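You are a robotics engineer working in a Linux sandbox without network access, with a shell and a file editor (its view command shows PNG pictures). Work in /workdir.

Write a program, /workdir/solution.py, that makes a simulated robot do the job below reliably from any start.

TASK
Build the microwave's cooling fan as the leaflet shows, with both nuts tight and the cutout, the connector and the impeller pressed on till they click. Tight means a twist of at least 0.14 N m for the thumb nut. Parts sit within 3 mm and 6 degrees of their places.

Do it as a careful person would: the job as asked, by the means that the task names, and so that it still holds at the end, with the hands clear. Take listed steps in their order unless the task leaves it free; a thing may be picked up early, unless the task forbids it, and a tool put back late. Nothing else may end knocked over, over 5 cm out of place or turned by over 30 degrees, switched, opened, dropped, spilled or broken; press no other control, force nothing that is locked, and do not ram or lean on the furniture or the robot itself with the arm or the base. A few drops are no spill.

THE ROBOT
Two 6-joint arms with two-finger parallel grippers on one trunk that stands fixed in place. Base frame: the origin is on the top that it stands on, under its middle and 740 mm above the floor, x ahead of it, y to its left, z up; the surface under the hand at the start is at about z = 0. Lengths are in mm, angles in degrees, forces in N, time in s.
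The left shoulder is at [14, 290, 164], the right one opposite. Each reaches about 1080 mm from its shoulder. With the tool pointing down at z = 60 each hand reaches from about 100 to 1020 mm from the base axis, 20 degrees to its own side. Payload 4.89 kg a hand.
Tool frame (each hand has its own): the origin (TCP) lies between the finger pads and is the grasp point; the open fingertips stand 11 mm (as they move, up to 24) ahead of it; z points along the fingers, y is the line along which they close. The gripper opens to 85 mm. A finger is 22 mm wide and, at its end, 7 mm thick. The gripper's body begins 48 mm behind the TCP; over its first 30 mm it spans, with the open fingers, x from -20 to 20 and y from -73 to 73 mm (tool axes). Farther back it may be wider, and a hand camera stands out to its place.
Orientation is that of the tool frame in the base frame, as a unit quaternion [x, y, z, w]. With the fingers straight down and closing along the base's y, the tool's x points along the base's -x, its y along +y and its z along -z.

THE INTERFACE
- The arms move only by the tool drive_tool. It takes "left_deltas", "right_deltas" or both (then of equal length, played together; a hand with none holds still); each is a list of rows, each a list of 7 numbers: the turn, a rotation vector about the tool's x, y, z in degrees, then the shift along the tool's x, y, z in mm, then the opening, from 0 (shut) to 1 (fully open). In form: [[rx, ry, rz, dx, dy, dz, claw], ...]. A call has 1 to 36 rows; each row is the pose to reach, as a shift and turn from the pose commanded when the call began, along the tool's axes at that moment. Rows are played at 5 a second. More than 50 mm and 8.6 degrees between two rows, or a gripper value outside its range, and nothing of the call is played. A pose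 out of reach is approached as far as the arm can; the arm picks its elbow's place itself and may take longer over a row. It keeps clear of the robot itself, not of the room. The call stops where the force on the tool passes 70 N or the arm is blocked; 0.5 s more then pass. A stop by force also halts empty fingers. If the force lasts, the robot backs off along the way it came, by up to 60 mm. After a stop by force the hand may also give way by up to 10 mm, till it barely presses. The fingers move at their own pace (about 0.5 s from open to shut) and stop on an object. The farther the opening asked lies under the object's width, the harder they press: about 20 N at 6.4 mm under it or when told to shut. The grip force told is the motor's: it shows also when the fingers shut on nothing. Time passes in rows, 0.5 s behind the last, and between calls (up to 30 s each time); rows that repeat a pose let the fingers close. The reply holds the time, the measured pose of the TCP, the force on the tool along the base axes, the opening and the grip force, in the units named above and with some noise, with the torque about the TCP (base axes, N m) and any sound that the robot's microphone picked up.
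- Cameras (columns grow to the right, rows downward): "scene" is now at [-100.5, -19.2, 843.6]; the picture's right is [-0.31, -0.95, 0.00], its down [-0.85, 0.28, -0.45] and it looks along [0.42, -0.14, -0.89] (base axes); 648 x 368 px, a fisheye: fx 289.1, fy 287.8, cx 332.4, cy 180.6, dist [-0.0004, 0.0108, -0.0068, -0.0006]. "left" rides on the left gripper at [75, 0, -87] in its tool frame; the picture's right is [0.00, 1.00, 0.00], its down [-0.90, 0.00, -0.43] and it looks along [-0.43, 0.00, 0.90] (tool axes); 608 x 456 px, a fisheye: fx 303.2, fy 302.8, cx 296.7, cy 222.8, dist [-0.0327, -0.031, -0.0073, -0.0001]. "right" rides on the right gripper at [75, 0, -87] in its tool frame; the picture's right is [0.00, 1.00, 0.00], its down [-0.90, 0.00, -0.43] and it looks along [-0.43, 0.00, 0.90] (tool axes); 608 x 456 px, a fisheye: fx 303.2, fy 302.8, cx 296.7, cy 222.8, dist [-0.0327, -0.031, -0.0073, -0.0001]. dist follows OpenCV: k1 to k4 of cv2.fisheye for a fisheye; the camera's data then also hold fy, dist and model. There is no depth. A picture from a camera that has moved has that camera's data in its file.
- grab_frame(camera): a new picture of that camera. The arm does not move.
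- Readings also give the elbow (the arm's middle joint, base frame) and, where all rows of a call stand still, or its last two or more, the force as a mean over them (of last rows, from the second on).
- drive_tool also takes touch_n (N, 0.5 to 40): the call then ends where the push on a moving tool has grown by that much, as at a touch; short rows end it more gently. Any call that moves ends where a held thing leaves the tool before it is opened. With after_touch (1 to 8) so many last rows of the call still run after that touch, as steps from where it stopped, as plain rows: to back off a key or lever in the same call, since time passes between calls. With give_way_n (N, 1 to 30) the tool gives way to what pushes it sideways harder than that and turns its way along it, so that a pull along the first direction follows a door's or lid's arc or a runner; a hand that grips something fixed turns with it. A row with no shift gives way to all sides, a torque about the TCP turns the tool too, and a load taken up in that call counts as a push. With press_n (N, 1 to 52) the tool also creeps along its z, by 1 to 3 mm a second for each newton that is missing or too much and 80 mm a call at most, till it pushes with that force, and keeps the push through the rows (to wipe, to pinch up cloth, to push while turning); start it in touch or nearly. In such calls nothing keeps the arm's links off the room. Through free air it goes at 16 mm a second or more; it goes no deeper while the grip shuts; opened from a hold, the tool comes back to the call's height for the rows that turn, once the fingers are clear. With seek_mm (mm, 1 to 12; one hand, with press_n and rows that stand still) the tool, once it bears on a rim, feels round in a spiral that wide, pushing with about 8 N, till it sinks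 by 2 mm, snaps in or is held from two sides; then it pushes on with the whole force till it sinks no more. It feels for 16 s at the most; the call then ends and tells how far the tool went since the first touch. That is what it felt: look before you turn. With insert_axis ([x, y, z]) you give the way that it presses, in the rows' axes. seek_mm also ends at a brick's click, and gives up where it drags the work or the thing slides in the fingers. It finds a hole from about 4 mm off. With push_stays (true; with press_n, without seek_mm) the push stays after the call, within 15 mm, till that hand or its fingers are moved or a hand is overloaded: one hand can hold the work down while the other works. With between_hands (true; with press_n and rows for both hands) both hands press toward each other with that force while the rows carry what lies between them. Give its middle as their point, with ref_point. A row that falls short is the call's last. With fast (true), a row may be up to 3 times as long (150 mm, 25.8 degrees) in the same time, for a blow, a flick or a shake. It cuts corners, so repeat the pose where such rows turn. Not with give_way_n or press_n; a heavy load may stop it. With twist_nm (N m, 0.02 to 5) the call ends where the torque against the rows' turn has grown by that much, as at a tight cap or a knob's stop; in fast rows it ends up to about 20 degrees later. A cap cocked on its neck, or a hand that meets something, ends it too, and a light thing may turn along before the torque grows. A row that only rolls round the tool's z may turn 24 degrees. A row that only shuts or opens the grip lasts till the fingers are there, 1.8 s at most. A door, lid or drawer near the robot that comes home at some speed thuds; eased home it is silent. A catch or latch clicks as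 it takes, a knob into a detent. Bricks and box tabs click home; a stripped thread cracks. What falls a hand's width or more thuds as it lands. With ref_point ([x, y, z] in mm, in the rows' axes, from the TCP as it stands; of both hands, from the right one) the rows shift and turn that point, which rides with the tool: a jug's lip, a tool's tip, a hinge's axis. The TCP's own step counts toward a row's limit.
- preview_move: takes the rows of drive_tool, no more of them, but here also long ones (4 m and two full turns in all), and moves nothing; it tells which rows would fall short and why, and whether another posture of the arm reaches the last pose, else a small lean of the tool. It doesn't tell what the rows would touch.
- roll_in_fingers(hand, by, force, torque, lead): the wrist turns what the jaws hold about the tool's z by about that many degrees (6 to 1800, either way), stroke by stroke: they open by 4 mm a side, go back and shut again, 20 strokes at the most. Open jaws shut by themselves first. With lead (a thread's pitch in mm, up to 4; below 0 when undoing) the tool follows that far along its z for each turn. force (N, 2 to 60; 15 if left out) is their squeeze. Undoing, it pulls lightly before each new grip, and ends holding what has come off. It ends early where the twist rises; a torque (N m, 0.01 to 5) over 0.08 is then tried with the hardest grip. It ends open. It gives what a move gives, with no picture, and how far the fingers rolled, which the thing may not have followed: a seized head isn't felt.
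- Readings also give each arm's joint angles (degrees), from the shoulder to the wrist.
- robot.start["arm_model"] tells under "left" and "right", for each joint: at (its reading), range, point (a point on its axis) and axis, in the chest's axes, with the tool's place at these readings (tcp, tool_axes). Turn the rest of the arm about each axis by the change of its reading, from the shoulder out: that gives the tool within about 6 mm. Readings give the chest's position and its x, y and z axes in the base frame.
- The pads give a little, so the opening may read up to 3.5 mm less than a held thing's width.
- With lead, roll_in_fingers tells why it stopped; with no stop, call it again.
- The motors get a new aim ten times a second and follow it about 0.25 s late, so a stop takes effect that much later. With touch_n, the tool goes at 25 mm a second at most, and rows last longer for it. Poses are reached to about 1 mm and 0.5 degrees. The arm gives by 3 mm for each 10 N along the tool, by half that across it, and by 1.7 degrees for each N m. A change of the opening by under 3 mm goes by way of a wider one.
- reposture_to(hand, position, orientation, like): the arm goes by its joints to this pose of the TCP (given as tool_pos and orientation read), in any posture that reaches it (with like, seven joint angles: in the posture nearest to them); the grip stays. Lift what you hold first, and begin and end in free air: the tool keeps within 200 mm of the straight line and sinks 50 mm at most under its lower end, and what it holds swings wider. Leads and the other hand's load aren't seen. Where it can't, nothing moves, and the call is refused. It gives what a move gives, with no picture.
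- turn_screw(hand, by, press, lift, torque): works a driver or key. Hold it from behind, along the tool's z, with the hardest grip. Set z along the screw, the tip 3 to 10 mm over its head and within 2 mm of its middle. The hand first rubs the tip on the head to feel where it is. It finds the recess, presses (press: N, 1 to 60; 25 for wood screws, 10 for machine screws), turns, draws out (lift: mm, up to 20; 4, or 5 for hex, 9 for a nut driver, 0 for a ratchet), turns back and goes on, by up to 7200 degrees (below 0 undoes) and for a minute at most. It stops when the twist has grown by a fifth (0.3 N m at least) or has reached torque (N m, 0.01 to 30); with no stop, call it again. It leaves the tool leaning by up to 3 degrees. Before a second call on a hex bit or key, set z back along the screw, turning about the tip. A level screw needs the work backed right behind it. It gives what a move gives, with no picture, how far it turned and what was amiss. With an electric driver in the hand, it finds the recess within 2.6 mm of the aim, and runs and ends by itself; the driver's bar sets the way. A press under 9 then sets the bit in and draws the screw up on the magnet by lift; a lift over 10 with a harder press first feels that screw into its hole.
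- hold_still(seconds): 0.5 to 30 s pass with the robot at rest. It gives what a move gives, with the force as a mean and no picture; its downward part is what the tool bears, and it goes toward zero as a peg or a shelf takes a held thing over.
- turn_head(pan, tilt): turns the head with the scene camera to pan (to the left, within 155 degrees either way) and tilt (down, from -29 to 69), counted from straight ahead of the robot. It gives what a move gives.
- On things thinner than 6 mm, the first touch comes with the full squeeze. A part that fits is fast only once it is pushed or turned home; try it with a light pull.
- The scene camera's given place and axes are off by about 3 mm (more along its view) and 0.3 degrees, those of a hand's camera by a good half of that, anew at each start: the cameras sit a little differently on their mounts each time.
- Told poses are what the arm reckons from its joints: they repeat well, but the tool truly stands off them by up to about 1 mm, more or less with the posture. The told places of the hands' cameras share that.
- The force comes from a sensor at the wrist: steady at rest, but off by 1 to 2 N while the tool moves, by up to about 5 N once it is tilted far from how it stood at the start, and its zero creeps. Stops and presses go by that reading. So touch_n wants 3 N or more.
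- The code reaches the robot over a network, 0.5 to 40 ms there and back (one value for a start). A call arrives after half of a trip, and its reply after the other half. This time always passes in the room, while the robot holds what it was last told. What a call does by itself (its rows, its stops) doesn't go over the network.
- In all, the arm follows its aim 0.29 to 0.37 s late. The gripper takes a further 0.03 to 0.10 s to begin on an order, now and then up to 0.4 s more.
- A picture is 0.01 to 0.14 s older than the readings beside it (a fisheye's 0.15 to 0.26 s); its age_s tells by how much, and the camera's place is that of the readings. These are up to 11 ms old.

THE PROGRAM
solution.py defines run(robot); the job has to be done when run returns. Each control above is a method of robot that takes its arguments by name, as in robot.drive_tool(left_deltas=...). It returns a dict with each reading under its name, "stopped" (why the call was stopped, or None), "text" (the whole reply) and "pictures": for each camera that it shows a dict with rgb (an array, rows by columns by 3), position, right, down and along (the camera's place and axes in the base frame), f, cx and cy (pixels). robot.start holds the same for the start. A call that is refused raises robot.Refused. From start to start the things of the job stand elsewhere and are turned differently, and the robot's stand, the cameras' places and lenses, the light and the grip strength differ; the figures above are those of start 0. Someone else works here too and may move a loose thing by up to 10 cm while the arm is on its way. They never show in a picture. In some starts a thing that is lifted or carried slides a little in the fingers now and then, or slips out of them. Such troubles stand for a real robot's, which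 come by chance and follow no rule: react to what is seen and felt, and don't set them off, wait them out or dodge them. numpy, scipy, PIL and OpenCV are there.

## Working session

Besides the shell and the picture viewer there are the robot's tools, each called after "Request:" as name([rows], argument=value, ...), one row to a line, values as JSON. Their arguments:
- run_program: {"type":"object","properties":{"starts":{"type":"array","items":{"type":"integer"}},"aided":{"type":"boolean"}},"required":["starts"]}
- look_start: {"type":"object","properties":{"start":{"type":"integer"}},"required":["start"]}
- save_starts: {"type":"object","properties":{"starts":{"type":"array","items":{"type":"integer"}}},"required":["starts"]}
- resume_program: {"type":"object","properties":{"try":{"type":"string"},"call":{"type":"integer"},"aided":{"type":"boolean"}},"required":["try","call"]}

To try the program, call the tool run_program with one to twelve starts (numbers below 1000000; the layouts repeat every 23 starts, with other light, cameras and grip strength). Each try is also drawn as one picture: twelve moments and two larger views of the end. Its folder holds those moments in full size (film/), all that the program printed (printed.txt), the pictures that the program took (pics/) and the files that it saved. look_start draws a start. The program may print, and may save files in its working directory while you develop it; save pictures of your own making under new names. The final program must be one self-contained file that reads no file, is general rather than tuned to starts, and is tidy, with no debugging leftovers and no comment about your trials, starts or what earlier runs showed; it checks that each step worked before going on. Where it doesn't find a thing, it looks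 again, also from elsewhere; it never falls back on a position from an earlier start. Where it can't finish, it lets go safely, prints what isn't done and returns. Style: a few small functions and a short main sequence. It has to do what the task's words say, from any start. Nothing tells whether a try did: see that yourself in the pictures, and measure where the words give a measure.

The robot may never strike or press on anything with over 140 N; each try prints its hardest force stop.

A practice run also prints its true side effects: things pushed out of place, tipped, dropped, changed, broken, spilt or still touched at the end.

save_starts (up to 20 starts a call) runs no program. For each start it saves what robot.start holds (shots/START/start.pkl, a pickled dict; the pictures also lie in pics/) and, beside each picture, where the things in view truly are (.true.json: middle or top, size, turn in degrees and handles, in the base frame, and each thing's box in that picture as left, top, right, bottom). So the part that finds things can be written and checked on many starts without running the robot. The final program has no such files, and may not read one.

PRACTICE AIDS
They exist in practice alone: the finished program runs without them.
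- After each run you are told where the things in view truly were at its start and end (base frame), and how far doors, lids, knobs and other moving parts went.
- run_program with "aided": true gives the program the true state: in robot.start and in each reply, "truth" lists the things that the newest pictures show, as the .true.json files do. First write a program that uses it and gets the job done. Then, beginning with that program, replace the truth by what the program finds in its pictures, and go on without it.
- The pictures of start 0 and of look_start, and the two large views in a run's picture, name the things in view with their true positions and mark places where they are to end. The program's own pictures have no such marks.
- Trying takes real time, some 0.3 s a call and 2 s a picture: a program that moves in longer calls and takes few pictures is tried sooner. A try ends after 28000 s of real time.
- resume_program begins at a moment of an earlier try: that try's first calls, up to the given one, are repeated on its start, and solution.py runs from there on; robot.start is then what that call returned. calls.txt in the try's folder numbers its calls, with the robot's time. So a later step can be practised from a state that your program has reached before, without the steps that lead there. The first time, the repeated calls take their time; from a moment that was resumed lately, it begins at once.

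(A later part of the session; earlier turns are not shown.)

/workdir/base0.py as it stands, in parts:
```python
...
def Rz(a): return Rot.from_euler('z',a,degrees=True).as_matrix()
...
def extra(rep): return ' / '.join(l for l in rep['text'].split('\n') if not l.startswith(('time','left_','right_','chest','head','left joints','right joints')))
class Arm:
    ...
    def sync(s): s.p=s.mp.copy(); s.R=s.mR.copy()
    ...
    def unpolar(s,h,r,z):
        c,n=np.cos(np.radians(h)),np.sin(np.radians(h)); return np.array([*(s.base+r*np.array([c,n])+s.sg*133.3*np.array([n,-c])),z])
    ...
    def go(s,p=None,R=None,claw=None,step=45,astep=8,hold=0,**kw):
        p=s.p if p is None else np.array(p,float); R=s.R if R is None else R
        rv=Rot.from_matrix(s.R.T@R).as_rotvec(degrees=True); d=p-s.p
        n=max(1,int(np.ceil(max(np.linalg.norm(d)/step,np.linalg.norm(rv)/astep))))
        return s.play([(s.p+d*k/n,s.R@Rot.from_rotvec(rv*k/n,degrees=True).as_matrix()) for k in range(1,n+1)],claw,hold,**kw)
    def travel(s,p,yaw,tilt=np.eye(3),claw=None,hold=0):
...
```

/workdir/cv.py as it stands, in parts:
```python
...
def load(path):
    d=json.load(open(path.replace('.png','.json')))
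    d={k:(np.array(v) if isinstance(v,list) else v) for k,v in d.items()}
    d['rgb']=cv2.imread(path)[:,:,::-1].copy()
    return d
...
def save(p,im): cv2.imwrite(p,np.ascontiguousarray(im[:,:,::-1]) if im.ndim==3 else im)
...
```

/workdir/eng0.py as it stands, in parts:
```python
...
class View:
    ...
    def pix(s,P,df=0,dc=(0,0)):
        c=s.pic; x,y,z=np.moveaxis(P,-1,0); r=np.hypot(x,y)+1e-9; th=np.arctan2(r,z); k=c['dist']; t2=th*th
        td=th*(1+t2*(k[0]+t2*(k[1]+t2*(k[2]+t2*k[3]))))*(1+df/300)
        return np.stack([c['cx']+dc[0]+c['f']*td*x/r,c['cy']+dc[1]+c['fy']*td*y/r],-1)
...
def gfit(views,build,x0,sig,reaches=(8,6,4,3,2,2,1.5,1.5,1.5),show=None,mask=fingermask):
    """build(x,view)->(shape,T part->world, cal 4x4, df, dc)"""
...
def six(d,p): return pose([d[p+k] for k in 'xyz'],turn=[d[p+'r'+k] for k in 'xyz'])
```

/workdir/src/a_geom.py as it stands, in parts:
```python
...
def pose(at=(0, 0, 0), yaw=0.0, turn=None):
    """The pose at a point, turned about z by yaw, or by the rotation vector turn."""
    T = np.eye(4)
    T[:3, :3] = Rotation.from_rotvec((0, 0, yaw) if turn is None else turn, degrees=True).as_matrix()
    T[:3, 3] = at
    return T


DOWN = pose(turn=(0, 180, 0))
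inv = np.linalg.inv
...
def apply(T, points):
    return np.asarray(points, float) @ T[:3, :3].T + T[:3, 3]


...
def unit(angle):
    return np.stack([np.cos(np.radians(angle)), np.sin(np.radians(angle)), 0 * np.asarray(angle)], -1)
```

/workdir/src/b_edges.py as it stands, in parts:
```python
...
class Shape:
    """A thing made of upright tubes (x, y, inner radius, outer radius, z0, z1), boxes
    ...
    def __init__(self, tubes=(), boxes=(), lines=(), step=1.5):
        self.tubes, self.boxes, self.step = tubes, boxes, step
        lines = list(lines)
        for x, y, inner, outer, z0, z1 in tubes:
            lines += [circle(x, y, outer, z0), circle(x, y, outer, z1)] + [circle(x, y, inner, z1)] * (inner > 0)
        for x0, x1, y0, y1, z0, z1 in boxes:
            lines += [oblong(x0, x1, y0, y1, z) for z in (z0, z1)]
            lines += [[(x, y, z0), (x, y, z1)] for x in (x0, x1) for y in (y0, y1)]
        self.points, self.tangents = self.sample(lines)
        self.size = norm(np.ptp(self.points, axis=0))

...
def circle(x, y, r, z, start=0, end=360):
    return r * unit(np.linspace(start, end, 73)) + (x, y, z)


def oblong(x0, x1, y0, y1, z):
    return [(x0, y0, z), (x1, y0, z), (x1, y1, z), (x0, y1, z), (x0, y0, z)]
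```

View /workdir/v/a.png

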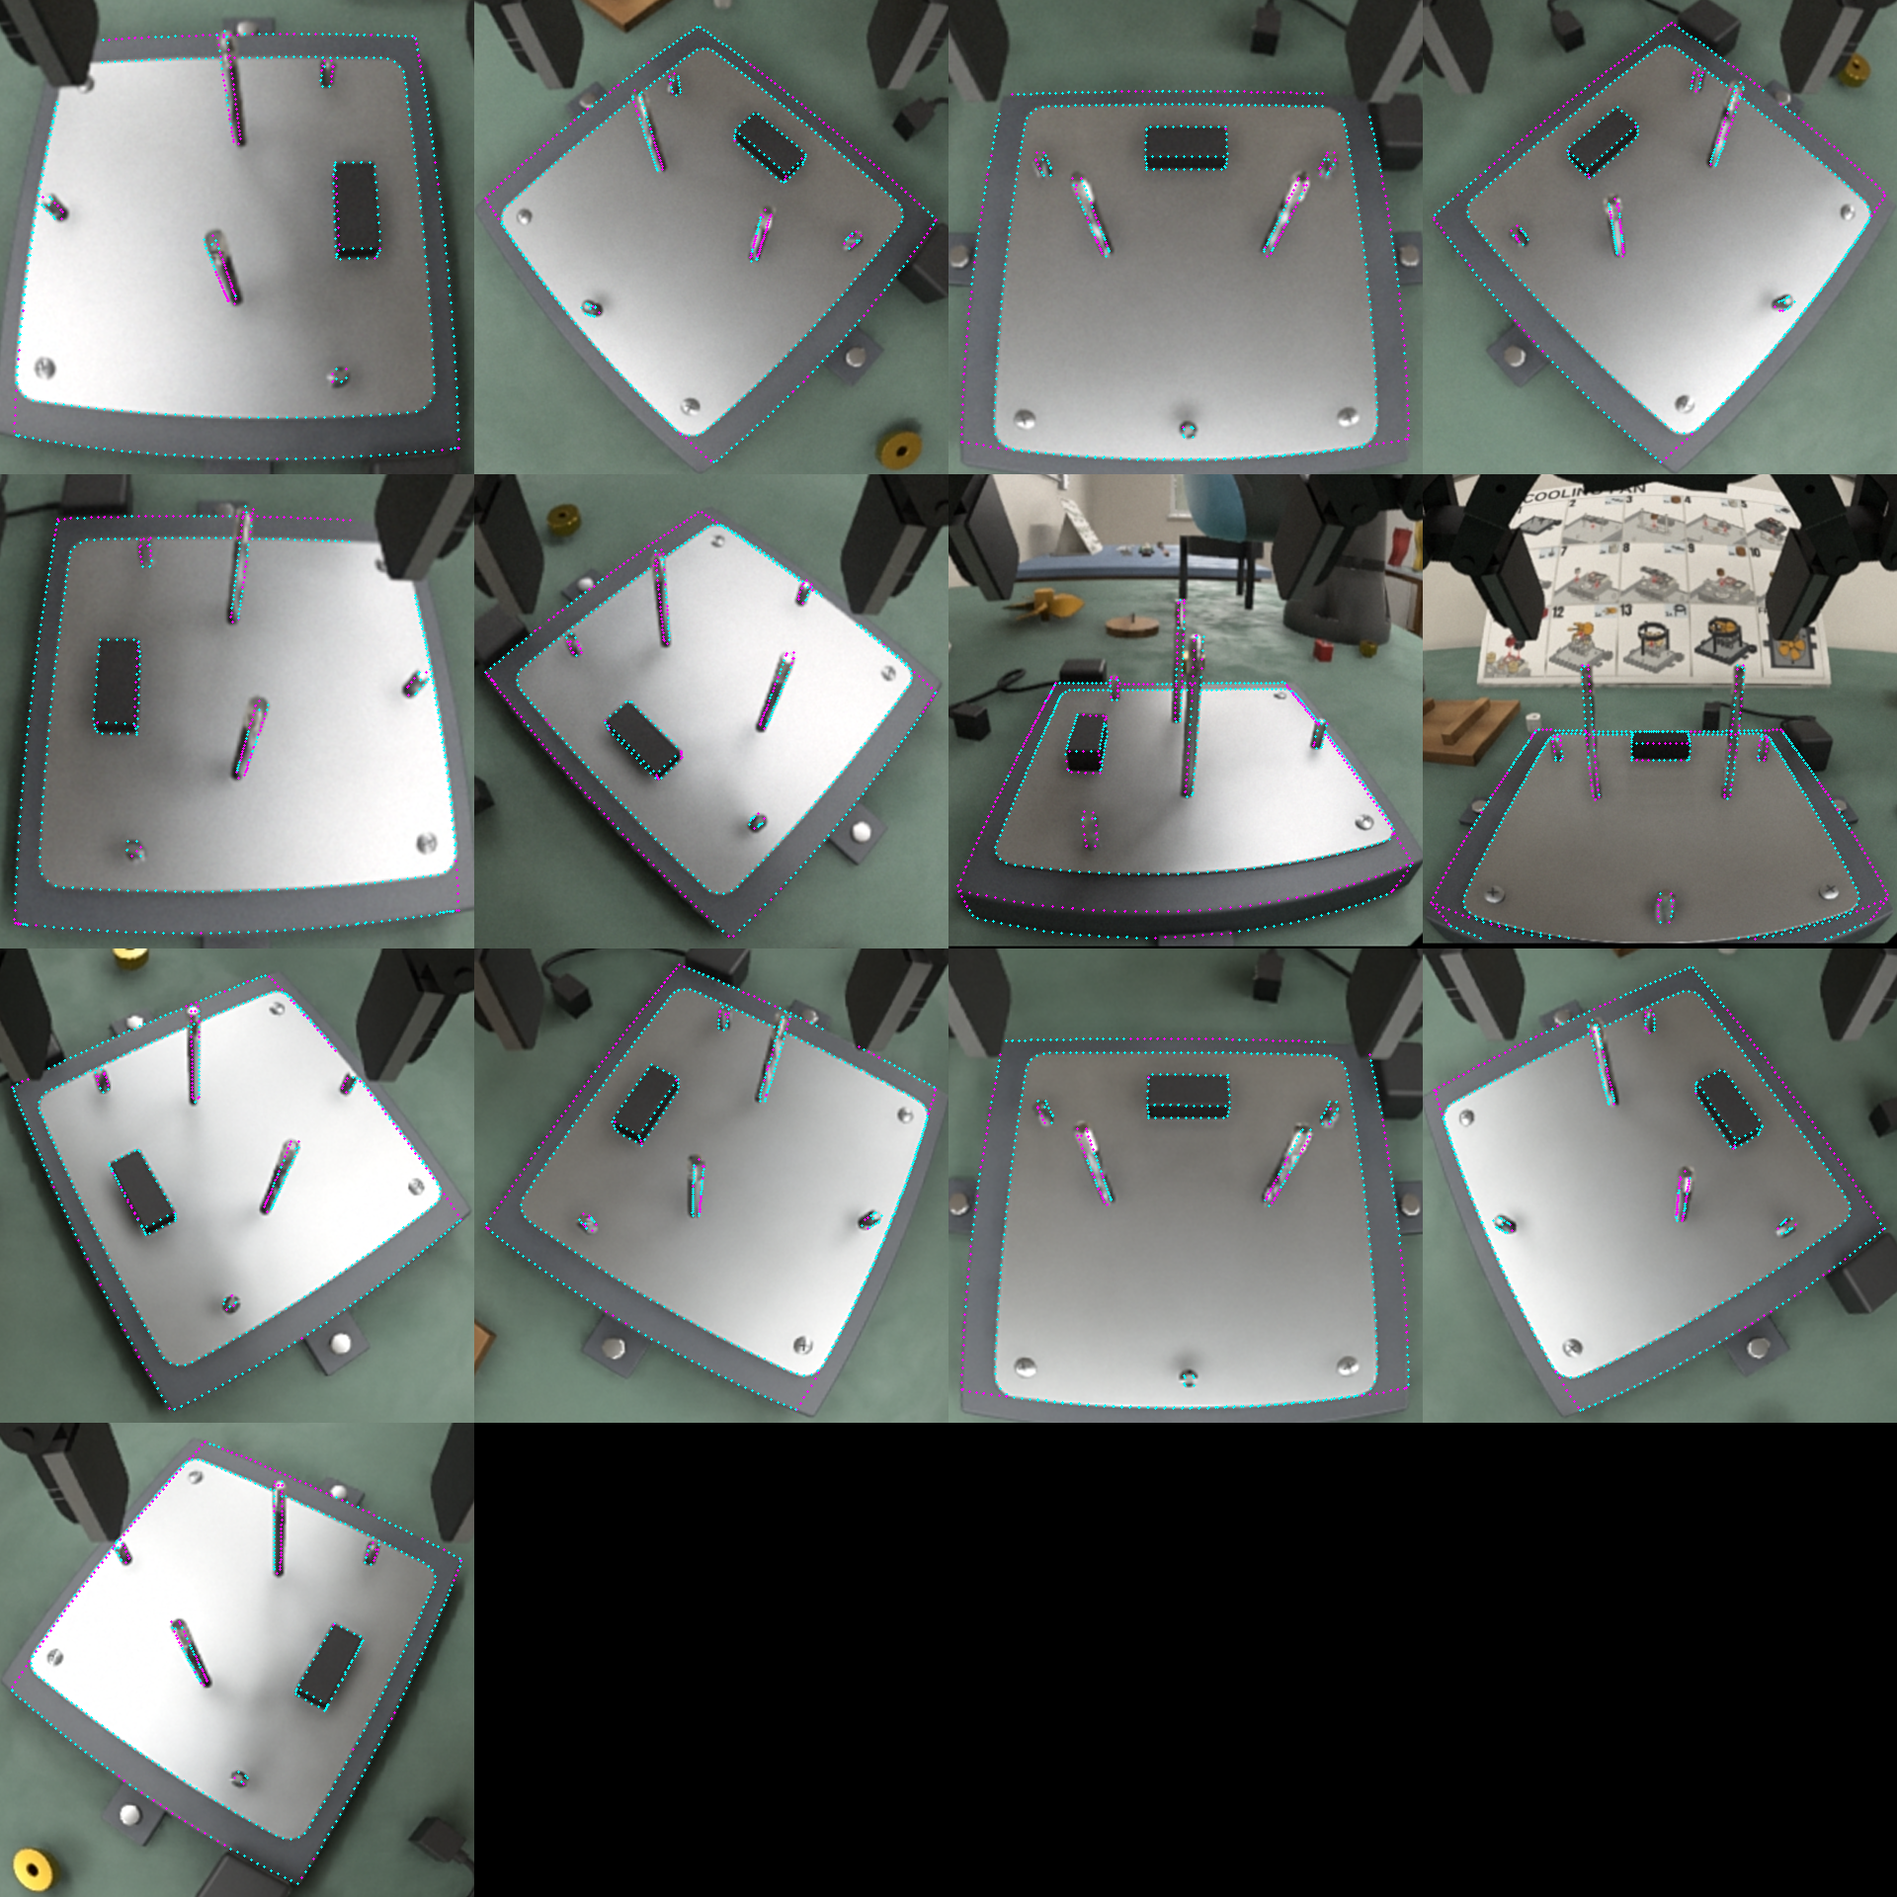

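```bash
cd /workdir; cat > m1.py <<'E'
from eng0 import *
import cv
log=pickle.load(open('runs/005_start3/log.pkl','rb'))
V=[View(l[4],l[1]) for l in log]
V2=[View(cv.load(f'runs/003_start3/pics/0{k}_left.png'),'left') for k in (34,36,38,40)]
import functools
@functools.lru_cache(200)
def shp(bx0,bx1,by,bz,px0,px1,py,pz,pr,kx0,kx1,ky,kz,sy,sr,sz,gR,gr,gz,gx,gy):
    plate=np.vstack([circle(a,b*(py-pr),pr,pz,s,s+90) for a,b,s in((px1-pr,1,0),(px0+pr,1,90),(px0+pr,-1,180),(px1-pr,-1,270))]); plate=np.vstack([plate,plate[:1]])
    return Shape(tubes=[(0,s*sy,0,sr,pz,sz) for s in(1,-1)]+[(-gR,0,0,gr,pz,gz),(gx,gy,0,gr,pz,gz),(gx,-gy,0,gr,pz,gz)],boxes=[(bx0,bx1,-by,by,0,bz),(kx0,kx1,-ky,ky,pz,kz)],lines=[plate],step=3)
S=dict(bx0=-85,bx1=75,by=84,bz=16,px0=-77,px1=67,py=70,pz=18,pr=8,kx0=35,kx1=49,ky=16,kz=29,sy=30,sr=2.4,sz=82,gR=66,gr=2.5,gz=31,gx=33,gy=57)
def build(d,v):
    h=v.hand[0]
    return shp(*[d[k] for k in S]),pose((d['x']+d['dx']*(h=='r'),d['y']+d['dy']*(h=='r'),d['z']+d['dz']*(h=='r')),d['yaw']),six(d,h),d['df'],(d['dcx'],d['dcy'])
x=pickle.load(open('m1.pkl','rb')); x.update(S,x=294,df=0,dcx=0,dcy=0); cal={h+k:0 for h in 'lr' for k in('x','y','z','rx','ry','rz')}
sg={k:3 for k in S}; sg.update(x=5,y=5,yaw=3,dx=1,dy=1,dz=1,sr=0,gr=0); sg.update({k:(.3 if len(k)==3 else 2) for k in cal})
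vs=[V[i] for i in list(range(8))+list(range(22,27))]+V2
y=gfit(vs,build,x,sg,reaches=(4,3,3,2,2,1.5,1.5,1.5))
pickle.dump(y,open('m1b.pkl','wb'))
sg.update(df=2,dcx=2,dcy=2)
y=gfit(vs,build,y,sg,reaches=(2,1.5,1.5))
E
time python3 m1.py
```

```text
n 9949 inl 0.71 mad 0.27 by=85.52(0.06) bz=15.95(0.11) py=70.72(0.05) pz=18.66(0.10) pr=8.33(0.22) kx0=34.71(0.07) kx1=48.61(0.09) ky=15.93(0.06) kz=29.50(0.16) sy=30.39(0.04) sz=81.17(0.21) gR=66.72(0.12) gz=32.00(0.28) gx=33.25(0.11) gy=58.58(0.11) x=294.68(0.04) y=-120.35(0.03) yaw=-0.08(0.03) dx=0.18(0.04) dy=-0.73(0.04) dz=-0.62(0.89) lx=0.70(0.09) ly=-1.18(0.14) lz=-1.20(0.10) lrx=-0.11(0.03) lry=0.18(0.03) lrz=0.02(0.02) rx=1.25(0.16) ry=0.58(0.45) rz=-2.46(0.81) rrx=-0.39(0.06) rry=0.34(0.04) rrz=-0.09(0.04) bx0=-87.66(0.07) bx1=75.48(0.08) px0=-78.69(0.07) px1=66.65(0.07)
n 9941 inl 0.71 mad 0.26 by=85.42(0.06) bz=16.11(0.11) py=70.66(0.05) pz=18.76(0.10) pr=8.31(0.22) kx0=34.65(0.07) kx1=48.56(0.09) ky=15.94(0.06) kz=29.48(0.16) sy=30.35(0.05) sz=80.99(0.21) gR=66.70(0.12) gz=31.78(0.28) gx=33.19(0.11) gy=58.65(0.11) x=294.68(0.04) y=-120.37(0.03) yaw=-0.06(0.04) dx=0.21(0.04) dy=-0.72(0.04) dz=-0.40(0.89) df=-1.42(0.28) dcx=0.18(0.51) dcy=-1.43(0.47) lx=0.48(0.10) ly=-1.43(0.15) lz=-0.16(0.21) lrx=0.10(0.08) lry=0.28(0.10) lrz=0.03(0.03) rx=1.21(0.16) ry=0.48(0.46) rz=-1.52(0.83) rrx=-0.16(0.10) rry=0.38(0.11) rrz=-0.10(0.05) bx0=-87.60(0.08) bx1=75.44(0.08) px0=-78.66(0.07) px1=66.57(0.07)
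real	0m5.627s
user	0m6.755s
sys	0m0.172s
```

```bash
cd /workdir; cat > m2.py <<'E'
from eng0 import *
import cv,functools,sys
log=pickle.load(open('runs/005_start3/log.pkl','rb'))
V=[View(l[4],l[1]) for l in log]
C=pickle.load(open('m1b.pkl','rb'))
def run(name,shp,S,ids,P,sgp,fixed=(),reaches=(8,6,4,3,3,2,2,1.5,1.5),size=400):
    shp=functools.lru_cache(200)(shp)
    def build(d,v): return shp(*[d[k] for k in S]),pose((d['x'],d['y'],d['z']),d['yaw'])@pose(turn=(d['tx'],d['ty'],0)),six(C,v.hand[0]),0,(0,0)
    x=dict(S,x=P[0],y=P[1],z=P[2],yaw=P[3],tx=0,ty=0); print(name)
    vs=[V[i] for i in ids]
    y=gfit(vs,build,x,sgp,reaches=reaches[:4])
    sg={k:1.5 for k in S if k not in fixed}; sg.update(sgp)
    return gfit(vs,build,y,sg,reaches=reaches[2:],show=(name+'.png',size,6))
def stator(x0,x1,w,h,br,hy,hr,fx0,fx1,fy0,fy1,fz0,fz1,sx0,sx1,sy0,sy1,sz0,sz1,wall):
    return Shape(boxes=[(x0,x1,-w,w,0,h),(fx0,fx1,fy0,fy1,fz0,fz1),(fx0,fx1,-fy1,-fy0,fz0,fz1),(sx0,sx1,sy0,sy1,sz0,sz1),(sx0,sx1,-sy1,-sy0,sz0,sz1),(fx0+2,fx1-2,-fy0,fy0,fz0+1,sz0)][:5],
      lines=[circle(0,0,br,h),circle(0,hy,hr,h),circle(0,-hy,hr,h)]+[oblong(sx0+wall,sx1-wall,s*(sy0+wall),s*(sy1-wall),sz1) for s in(1,-1)])
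a=np.radians(137+90)
run('stator',stator,dict(x0=-23,x1=50,w=38,h=16,br=16,hy=30,hr=2.8,fx0=26,fx1=55,fy0=22,fy1=24,fz0=-8,fz1=24,sx0=29,sx1=51,sy0=2.5,sy1=20,sz0=24,sz1=29,wall=2),range(8,14),(306-16*np.cos(a),209-16*np.sin(a),9,227),dict(x=4,y=4,z=3,yaw=4,tx=3,ty=3))
def rotor(sr,H,R,z0,z1,cr,z2): return Shape(tubes=[(0,0,0,sr,0,H),(0,0,0,R,z0,z1),(0,0,0,cr,z1,z2)])
run('rotor',rotor,dict(sr=2.5,H=76,R=15,z0=17,z1=33,cr=7.5,z2=43),(14,15,16,8,6),(419,119,10,0),dict(x=3,y=3))
def ring(ri,ro,H): return Shape(tubes=[(0,0,ri,ro,0,H)],step=1)
run('spacer',ring,dict(ri=2.8,ro=6,H=12),(17,18),(207,63,0,0),dict(x=3,y=3,z=1))
run('bush',ring,dict(ri=2.8,ro=7,H=12),(19,20,21),(534,268,0,0),dict(x=3,y=3,z=1))
def bridge(R,cr,hy,er,hr,w,z0,H): return Shape(tubes=[(0,0,cr,R,0,H),(0,hy,hr,er,z0,H),(0,-hy,hr,er,z0,H)],lines=[[(s*w,t*11,H),(s*w,t*25,H)] for s in(1,-1) for t in(1,-1)])
run('bridge',bridge,dict(R=12.5,cr=8,hy=30,er=8,hr=3,w=6.5,z0=4,H=8),(27,28),(182,244,0,37),dict(x=3,y=3,yaw=3,z=1))
def conn(a,b,H,s1,sw,sz0,sz1): return Shape(boxes=[(-a,a,-b,b,0,H),(a,s1,-sw,sw,sz0,sz1)])
run('conn',conn,dict(a=9,b=6.5,H=18,s1=17,sw=2.5,sz0=12,sz1=17),(30,31,32),(415,-162,0,-12),dict(x=3,y=3,yaw=3))
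def shroud(ri,ro,z0,H,R,lr): return Shape(tubes=[(0,0,ri,ro,z0,H)]+[(*(R*unit(a))[:2],0,lr,0,H) for a in(180,60,-60)],step=3)
for yw in (173,): run('shroud',shroud,dict(ri=59,ro=61,z0=80,H=104,R=66,lr=6),(38,39,40),(190,-587,0,yw),dict(x=6,y=6,yaw=5),reaches=(16,12,8,6,4,3,2,2,1.5))
cv.save('v/a.png',np.vstack([cv2.imread('v/stator.png')[:,:,::-1][:,:2000],np.hstack([cv2.imread('v/rotor.png')[:,:800],cv2.imread('v/bridge.png')[:,:400],cv2.imread('v/conn.png')[:,:400],cv2.imread('v/shroud.png')[:,400:800]])[:,:,::-1]]))
E
time python3 m2.py
```

```text
stator
n 4500 inl 0.47 mad 0.82 x=317.37(0.03) y=220.69(0.03) z=7.87(0.04) yaw=227.34(0.04) tx=1.85(0.06) ty=-0.11(0.06)
n 4583 inl 0.66 mad 0.35 x0=-21.83(0.09) x1=50.12(0.09) w=38.22(0.04) h=16.11(0.23) br=15.75(0.05) hy=30.29(0.10) hr=2.88(0.07) fx0=25.44(0.13) fx1=56.63(0.09) fy0=22.54(0.04) fy1=25.10(0.04) fz0=-8.74(0.37) fz1=23.77(0.24) sx0=29.92(0.08) sx1=52.83(0.09) sy0=2.58(0.04) sy1=20.57(0.05) sz0=23.85(0.24) sz1=28.14(0.23) wall=2.16(0.05) x=317.73(0.05) y=220.96(0.05) z=7.84(0.22) yaw=227.16(0.04) tx=1.94(0.07) ty=-0.53(0.11)
rotor
n 923 inl 0.44 mad 0.74 x=418.21(0.09) y=118.54(0.05)
n 895 inl 0.51 mad 0.51 sr=2.40(0.07) H=75.56(0.23) R=14.11(0.07) z0=17.17(0.18) z1=33.35(0.13) cr=7.30(0.10) z2=42.93(0.18) x=418.11(0.11) y=118.55(0.05)
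spacerTraceback (most recent call last):
  File "/workdir/m2.py", line 22, in <module>
    run('spacer',ring,dict(ri=2.8,ro=6,H=12),(17,18),(207,63,0,0),dict(x=3,y=3,z=1))
    ~~~^^^^^^^^^^^^^^^^^^^^^^^^^^^^^^^^^^^^^^^^^^^^^^^^^^^^^^^^^^^^^^^^^^^^^^^^^^^^^
  File "/workdir/m2.py", line 11, in run
    y=gfit(vs,build,x,sgp,reaches=reaches[:4])
  File "/workdir/eng0.py", line 35, in gfit
    sh,eye,P,uv,u2=pts(x,v); t=u2-uv; L=norm(t,axis=1)
                   ~~~^^^^^
  File "/workdir/eng0.py", line 30, in pts
    sh,T,cal,df,dc=build(dict(zip(names,x)),v); M=inv(v.told@cal)@T; eye=inv(M)[:3,3]; P,Tn=sh.edges(eye)
                   ~~~~~^^^^^^^^^^^^^^^^^^^^^^
  File "/workdir/m2.py", line 8, in build
    def build(d,v): return shp(*[d[k] for k in S]),pose((d['x'],d['y'],d['z']),d['yaw'])@pose(turn=(d['tx'],d['ty'],0)),six(C,v.hand[0]),0,(0,0)
                           ~~~^^^^^^^^^^^^^^^^^^^^
  File "/workdir/m2.py", line 21, in ring
    def ring(ri,ro,H): return Shape(tubes=[(0,0,ri,ro,0,H)],step=1)
                              ~~~~~^^^^^^^^^^^^^^^^^^^^^^^^^^^^^^^^
  File "<string>", line 12, in __init__
TypeError: can't multiply sequence by non-int of type 'numpy.bool'

real	0m1.355s
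user	0m1.908s
sys	0m0.154s
```

View /workdir/v/a.png

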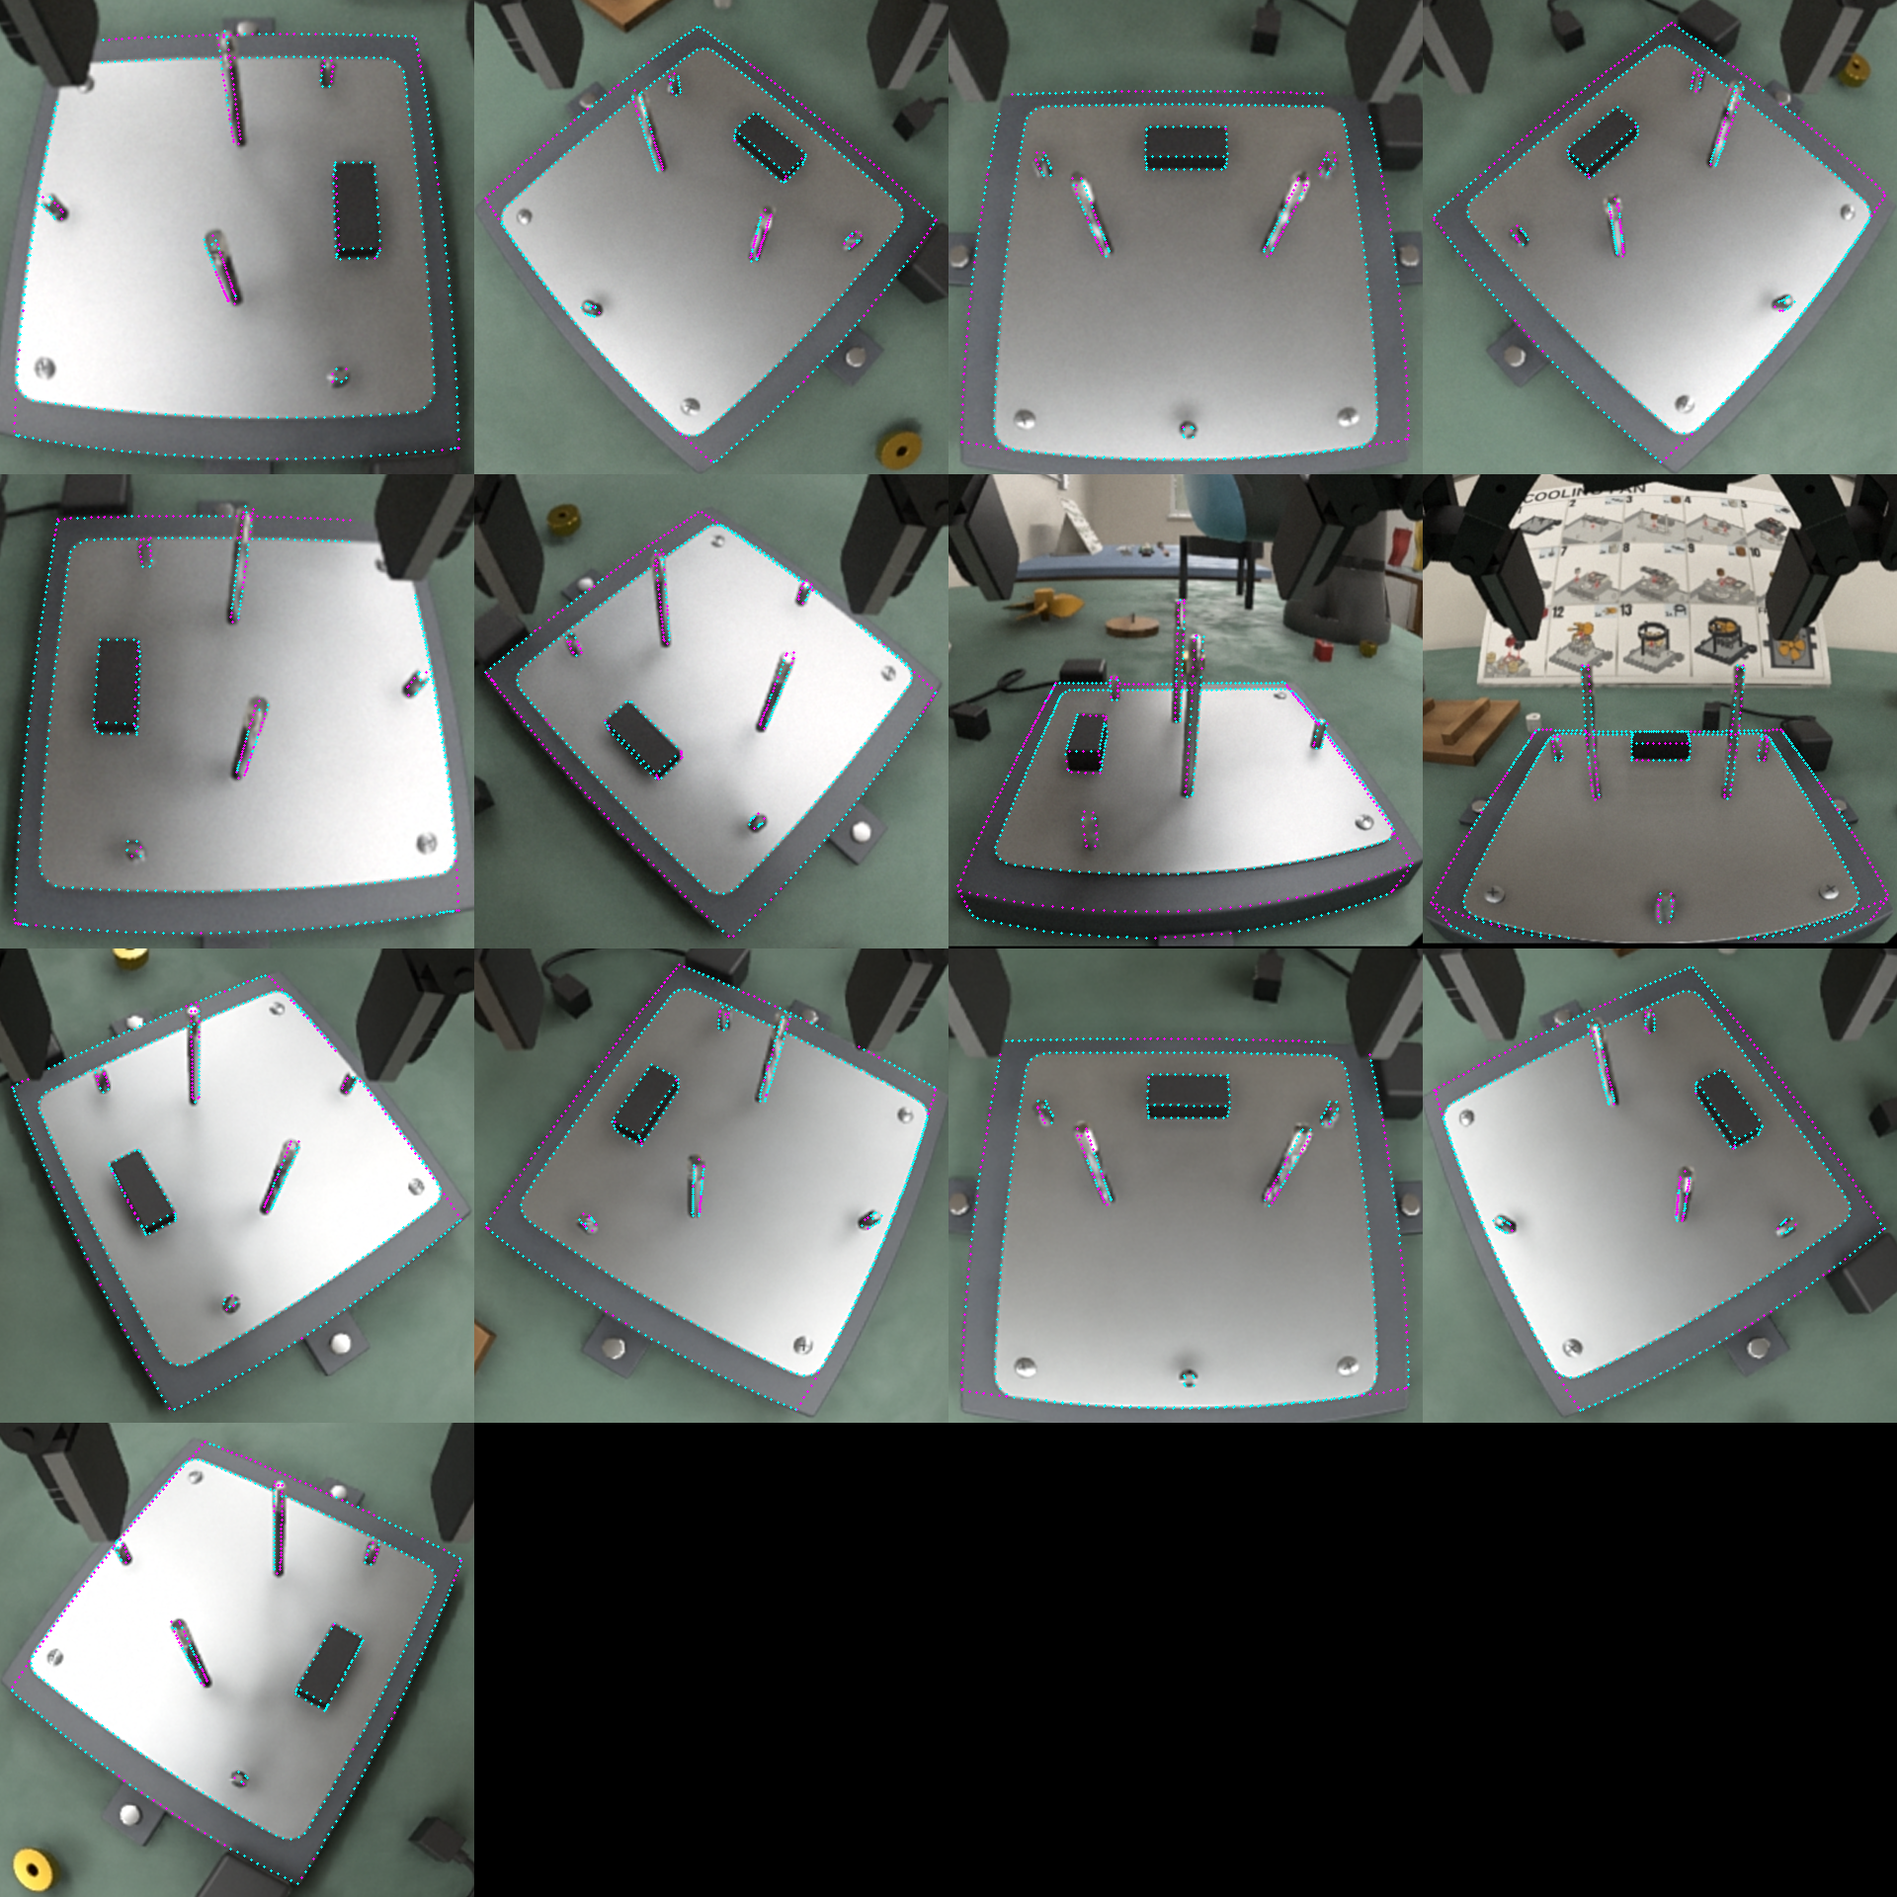

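```bash
cd /workdir; sed -i 's/\[circle(x, y, inner, z1)\] \* (inner > 0)/[circle(x, y, inner, z1)] * bool(inner)/' src/b_edges.py; rm v/a.png; python3 m2.py | tail -n +7 | grep -v '^n.*x=[^ ]* y=[^ ]*$'
```

```text
spacerTraceback (most recent call last):
  File "/workdir/m2.py", line 22, in <module>
    run('spacer',ring,dict(ri=2.8,ro=6,H=12),(17,18),(207,63,0,0),dict(x=3,y=3,z=1))
    ~~~^^^^^^^^^^^^^^^^^^^^^^^^^^^^^^^^^^^^^^^^^^^^^^^^^^^^^^^^^^^^^^^^^^^^^^^^^^^^^
  File "/workdir/m2.py", line 11, in run
    y=gfit(vs,build,x,sgp,reaches=reaches[:4])
  File "/workdir/eng0.py", line 37, in gfit
    off,w=seek(v.img,uv[ok],n[ok],reach)
          ~~~~^^^^^^^^^^^^^^^^^^^^^^^^^^
  File "/workdir/eng0.py", line 16, in seek
    prof=prof+cv2.remap(img,q[...,0],q[...,1],cv2.INTER_CUBIC)/3
              ~~~~~~~~~^^^^^^^^^^^^^^^^^^^^^^^^^^^^^^^^^^^^^^^
cv2.error: OpenCV(4.12.0) /io/opencv/modules/imgproc/src/imgwarp.cpp:1703: error: (-215:Assertion failed) !_map1.empty() in function 'remap'
```

```bash
cd /workdir; grep -E "^(17|18|19|20|21) " runs/005_start3/printed.txt; python3 -c "
from eng0 import *
log=pickle.load(open('runs/005_start3/log.pkl','rb'))
for i in (17,18,19,20,21):
    v=View(log[i][4],'left'); print(v.pix(apply(inv(v.told),[207,63,6] if i<19 else [534,268,6])))
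"
```

```text
17 spacer -90 0 [184.4  76.3  69.4] [12.6, 14.9, 0.0, 160.0, 223.8, 73.8, -13.6]
18 spacer -90 -25 [-0.7  0.3  0.5] [56.3, 13.5, 0.0, 122.6, 115.0, 103.7, -31.6]
19 bush 0 0 [ 0.5 -0.9 -0.1] [2.2, 16.4, 0.0, 122.0, 138.2, 89.9, 2.0]
20 bush 0 -25 [ 1.1 -1.4 -0.1] [2.0, 26.1, 0.0, 102.7, 103.9, 89.4, 1.6]
21 bush 0 40 [ 0.7 -1.  -0.5] [3.5, 26.6, 0.0, 148.9, 215.4, 91.9, 2.6]
[17.82599621 65.66217783]
[296.86173262 281.47418003]
[300.15040212 258.06032537]
[300.0328427  278.68602029]
[300.12309602 261.71608618]
```

```bash
cd /workdir; grep -B3 -E "^(17) " runs/005_start3/printed.txt | cut -c1-250; sed -i 's/(17,18),(207/(18,2,3),(207/' m2.py; python3 m2.py | tail -n +7 | awk 'NR%3!=2'
```

```text
   >> left hand out of reach, approached as far as the arm can: row 1 (row 1: the arm would meet the robot's body; short by 30.0 mm and 0.0 degrees)
   >> left hand out of reach, approached as far as the arm can: row 1 (row 1: the arm would meet the robot's body; short by 20.0 mm and 7.0 degrees)
   >> left hand out of reach, approached as far as the arm can: row 1 (row 1: the arm would meet the robot's body; short by 20.0 mm and 7.0 degrees)
17 spacer -90 0 [184.4  76.3  69.4] [12.6, 14.9, 0.0, 160.0, 223.8, 73.8, -13.6]
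spacerTraceback (most recent call last):
  File "/workdir/m2.py", line 22, in <module>
    run('spacer',ring,dict(ri=2.8,ro=6,H=12),(18,2,3),(207,63,0,0),dict(x=3,y=3,z=1))
    ~~~^^^^^^^^^^^^^^^^^^^^^^^^^^^^^^^^^^^^^^^^^^^^^^^^^^^^^^^^^^^^^^^^^^^^^^^^^^^^^^
  File "/workdir/m2.py", line 11, in run
    y=gfit(vs,build,x,sgp,reaches=reaches[:4])
  File "/workdir/eng0.py", line 37, in gfit
    off,w=seek(v.img,uv[ok],n[ok],reach)
          ~~~~^^^^^^^^^^^^^^^^^^^^^^^^^^
  File "/workdir/eng0.py", line 16, in seek
    prof=prof+cv2.remap(img,q[...,0],q[...,1],cv2.INTER_CUBIC)/3
              ~~~~~~~~~^^^^^^^^^^^^^^^^^^^^^^^^^^^^^^^^^^^^^^^
cv2.error: OpenCV(4.12.0) /io/opencv/modules/imgproc/src/imgwarp.cpp:1703: error: (-215:Assertion failed) !_map1.empty() in function 'remap'
```

View /workdir/v/a.png

```text
The path /workdir/v/a.png does not exist. Please provide a valid path.
```

```bash
cd /workdir; sed -i 's/(18,2,3),(207/(18,2),(207/' m2.py; sed -i 's/^            off,w=seek/            if not ok.any(): continue\n            off,w=seek/' eng0.py; python3 m2.py | tail -n +7 | awk 'NR%3!=2'
```

```text
spacer
n 200 inl 0.65 mad 0.29 ri=2.67(0.12) ro=6.02(0.07) H=12.00(0.67) x=207.41(0.07) y=62.66(0.11) z=0.36(0.59)
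bush
n 315 inl 0.77 mad 0.31 ri=2.40(0.14) ro=6.95(0.06) H=11.53(0.22) x=534.42(0.11) y=267.33(0.06) z=-0.29(0.22)
bridge
n 638 inl 0.72 mad 0.25 R=12.79(0.07) cr=7.49(0.12) hy=30.51(0.08) er=8.24(0.05) hr=2.87(0.11) w=7.12(0.08) z0=6.81(0.41) H=6.70(0.39) x=182.71(0.06) y=243.53(0.10) z=-1.54(0.41) yaw=36.91(0.10)
conn
n 383 inl 0.62 mad 0.22 a=9.12(0.06) b=6.62(0.06) H=16.60(0.17) s1=16.36(0.22) sw=2.26(0.25) sz0=11.95(0.56) sz1=17.54(0.69) x=414.81(0.06) y=-163.00(0.06) yaw=-11.72(0.40)
shroud
n 1407 inl 0.86 mad 0.26 ri=59.10(0.07) ro=61.90(0.06) z0=76.80(1.01) H=102.59(0.12) R=66.99(0.08) lr=6.62(0.05) x=183.35(0.07) y=-586.65(0.04) yaw=172.96(0.05)
```

View /workdir/v/a.png

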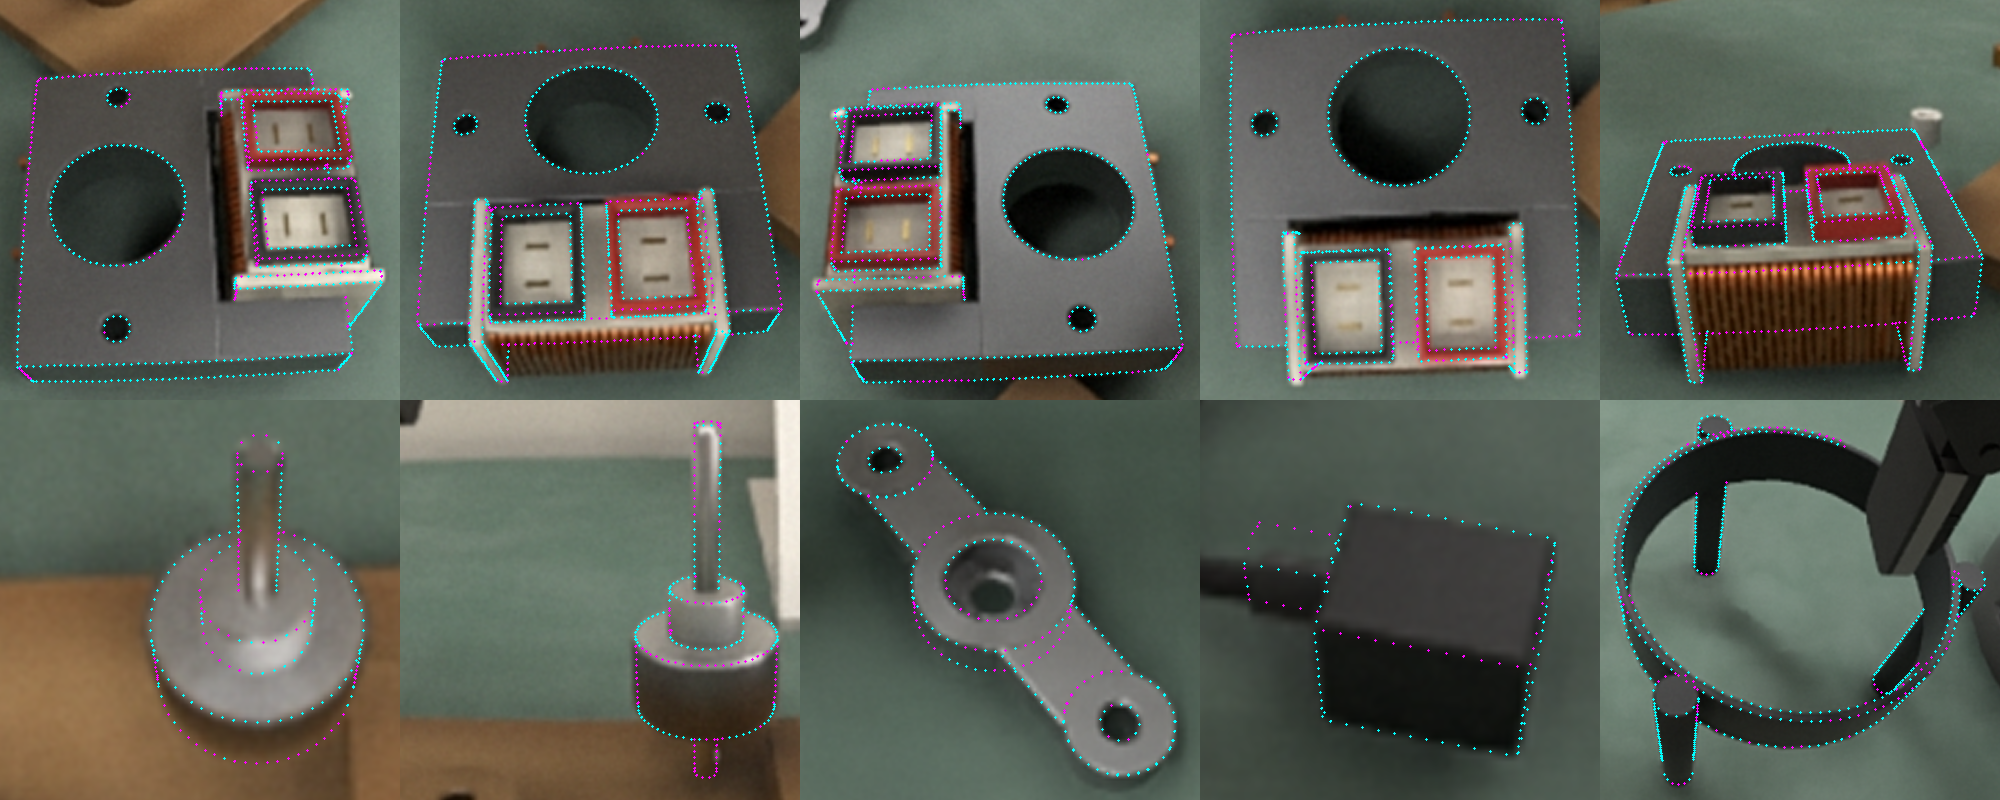

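```bash
cd /workdir
cat base0.py > solution.py; cat >> solution.py <<'E'
def run(robot):
    L=Arm(robot,'left'); Rr=Arm(robot,'right')
    for pan in (70,140,-70,-140):
        robot.turn_head(pan=pan,tilt=35); robot.grab_frame(camera='scene')
    robot.turn_head(pan=0,tilt=65)
    Rr.travel(Rr.unpolar(-20,500,400),-20)
    for h in (-60,-90,-120,-160): 
        rep=Rr.travel(Rr.unpolar(h,500,400),h); print(h,rep['right_joint angles'],[t['centre'] for t in rep['truth'] if 'shroud' in t['name']])
    robot.grab_frame(camera='scene')
    L.travel([250,-100,200],-60)
    def prev(A,p,yaw):
        R=Rz(yaw)@DOWN; rv=Rot.from_matrix(A.R.T@R).as_rotvec(degrees=True)
        rows=[[*rv,*(A.R.T@(np.array([p[0],p[1],z])-A.p)),.3] for z in (200,p[2])]
        return robot.preview_move(**{A.n+'_deltas':[[float(x) for x in r] for r in rows]})
    r=prev(L,[170,-400,26],-90); print(r)
    r=prev(L,[300,-200,26],-90); print(r['text'])
    r=prev(L,[77,-312,26],-90); print(r['text'])
    for p in ([130,-313],[77,-312],[171,-397],[192,-441],[133,-295]):
        print(p,[ (yaw,extra(prev(L,[*p,26],yaw))[-75:]) for yaw in (-180,-135,-90,-45,0,45)])
    L.travel([480,200,120],0)
    for claw in (1,.6,.3,.15,0):
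        L.go([480,200,40],claw=claw,hold=3)
        rep=L.go([480,200,0],step=3,touch_n=4); print(claw,rep['left_opening'],L.mp,rep['left_wrist_force'])
    L.go([480,200,100],hold=2)
    for k in range(5):
        print(L.mp); L.sync(); L.go([480,200,100],DOWN)
    for d in (.2,.4,.6,.8,1,.5,0):
        L.sync(); L.go([480+d,200-d,100],DOWN); print(d,L.mp,L.rep['left_orientation'])
E
```

```text
(no output)
```

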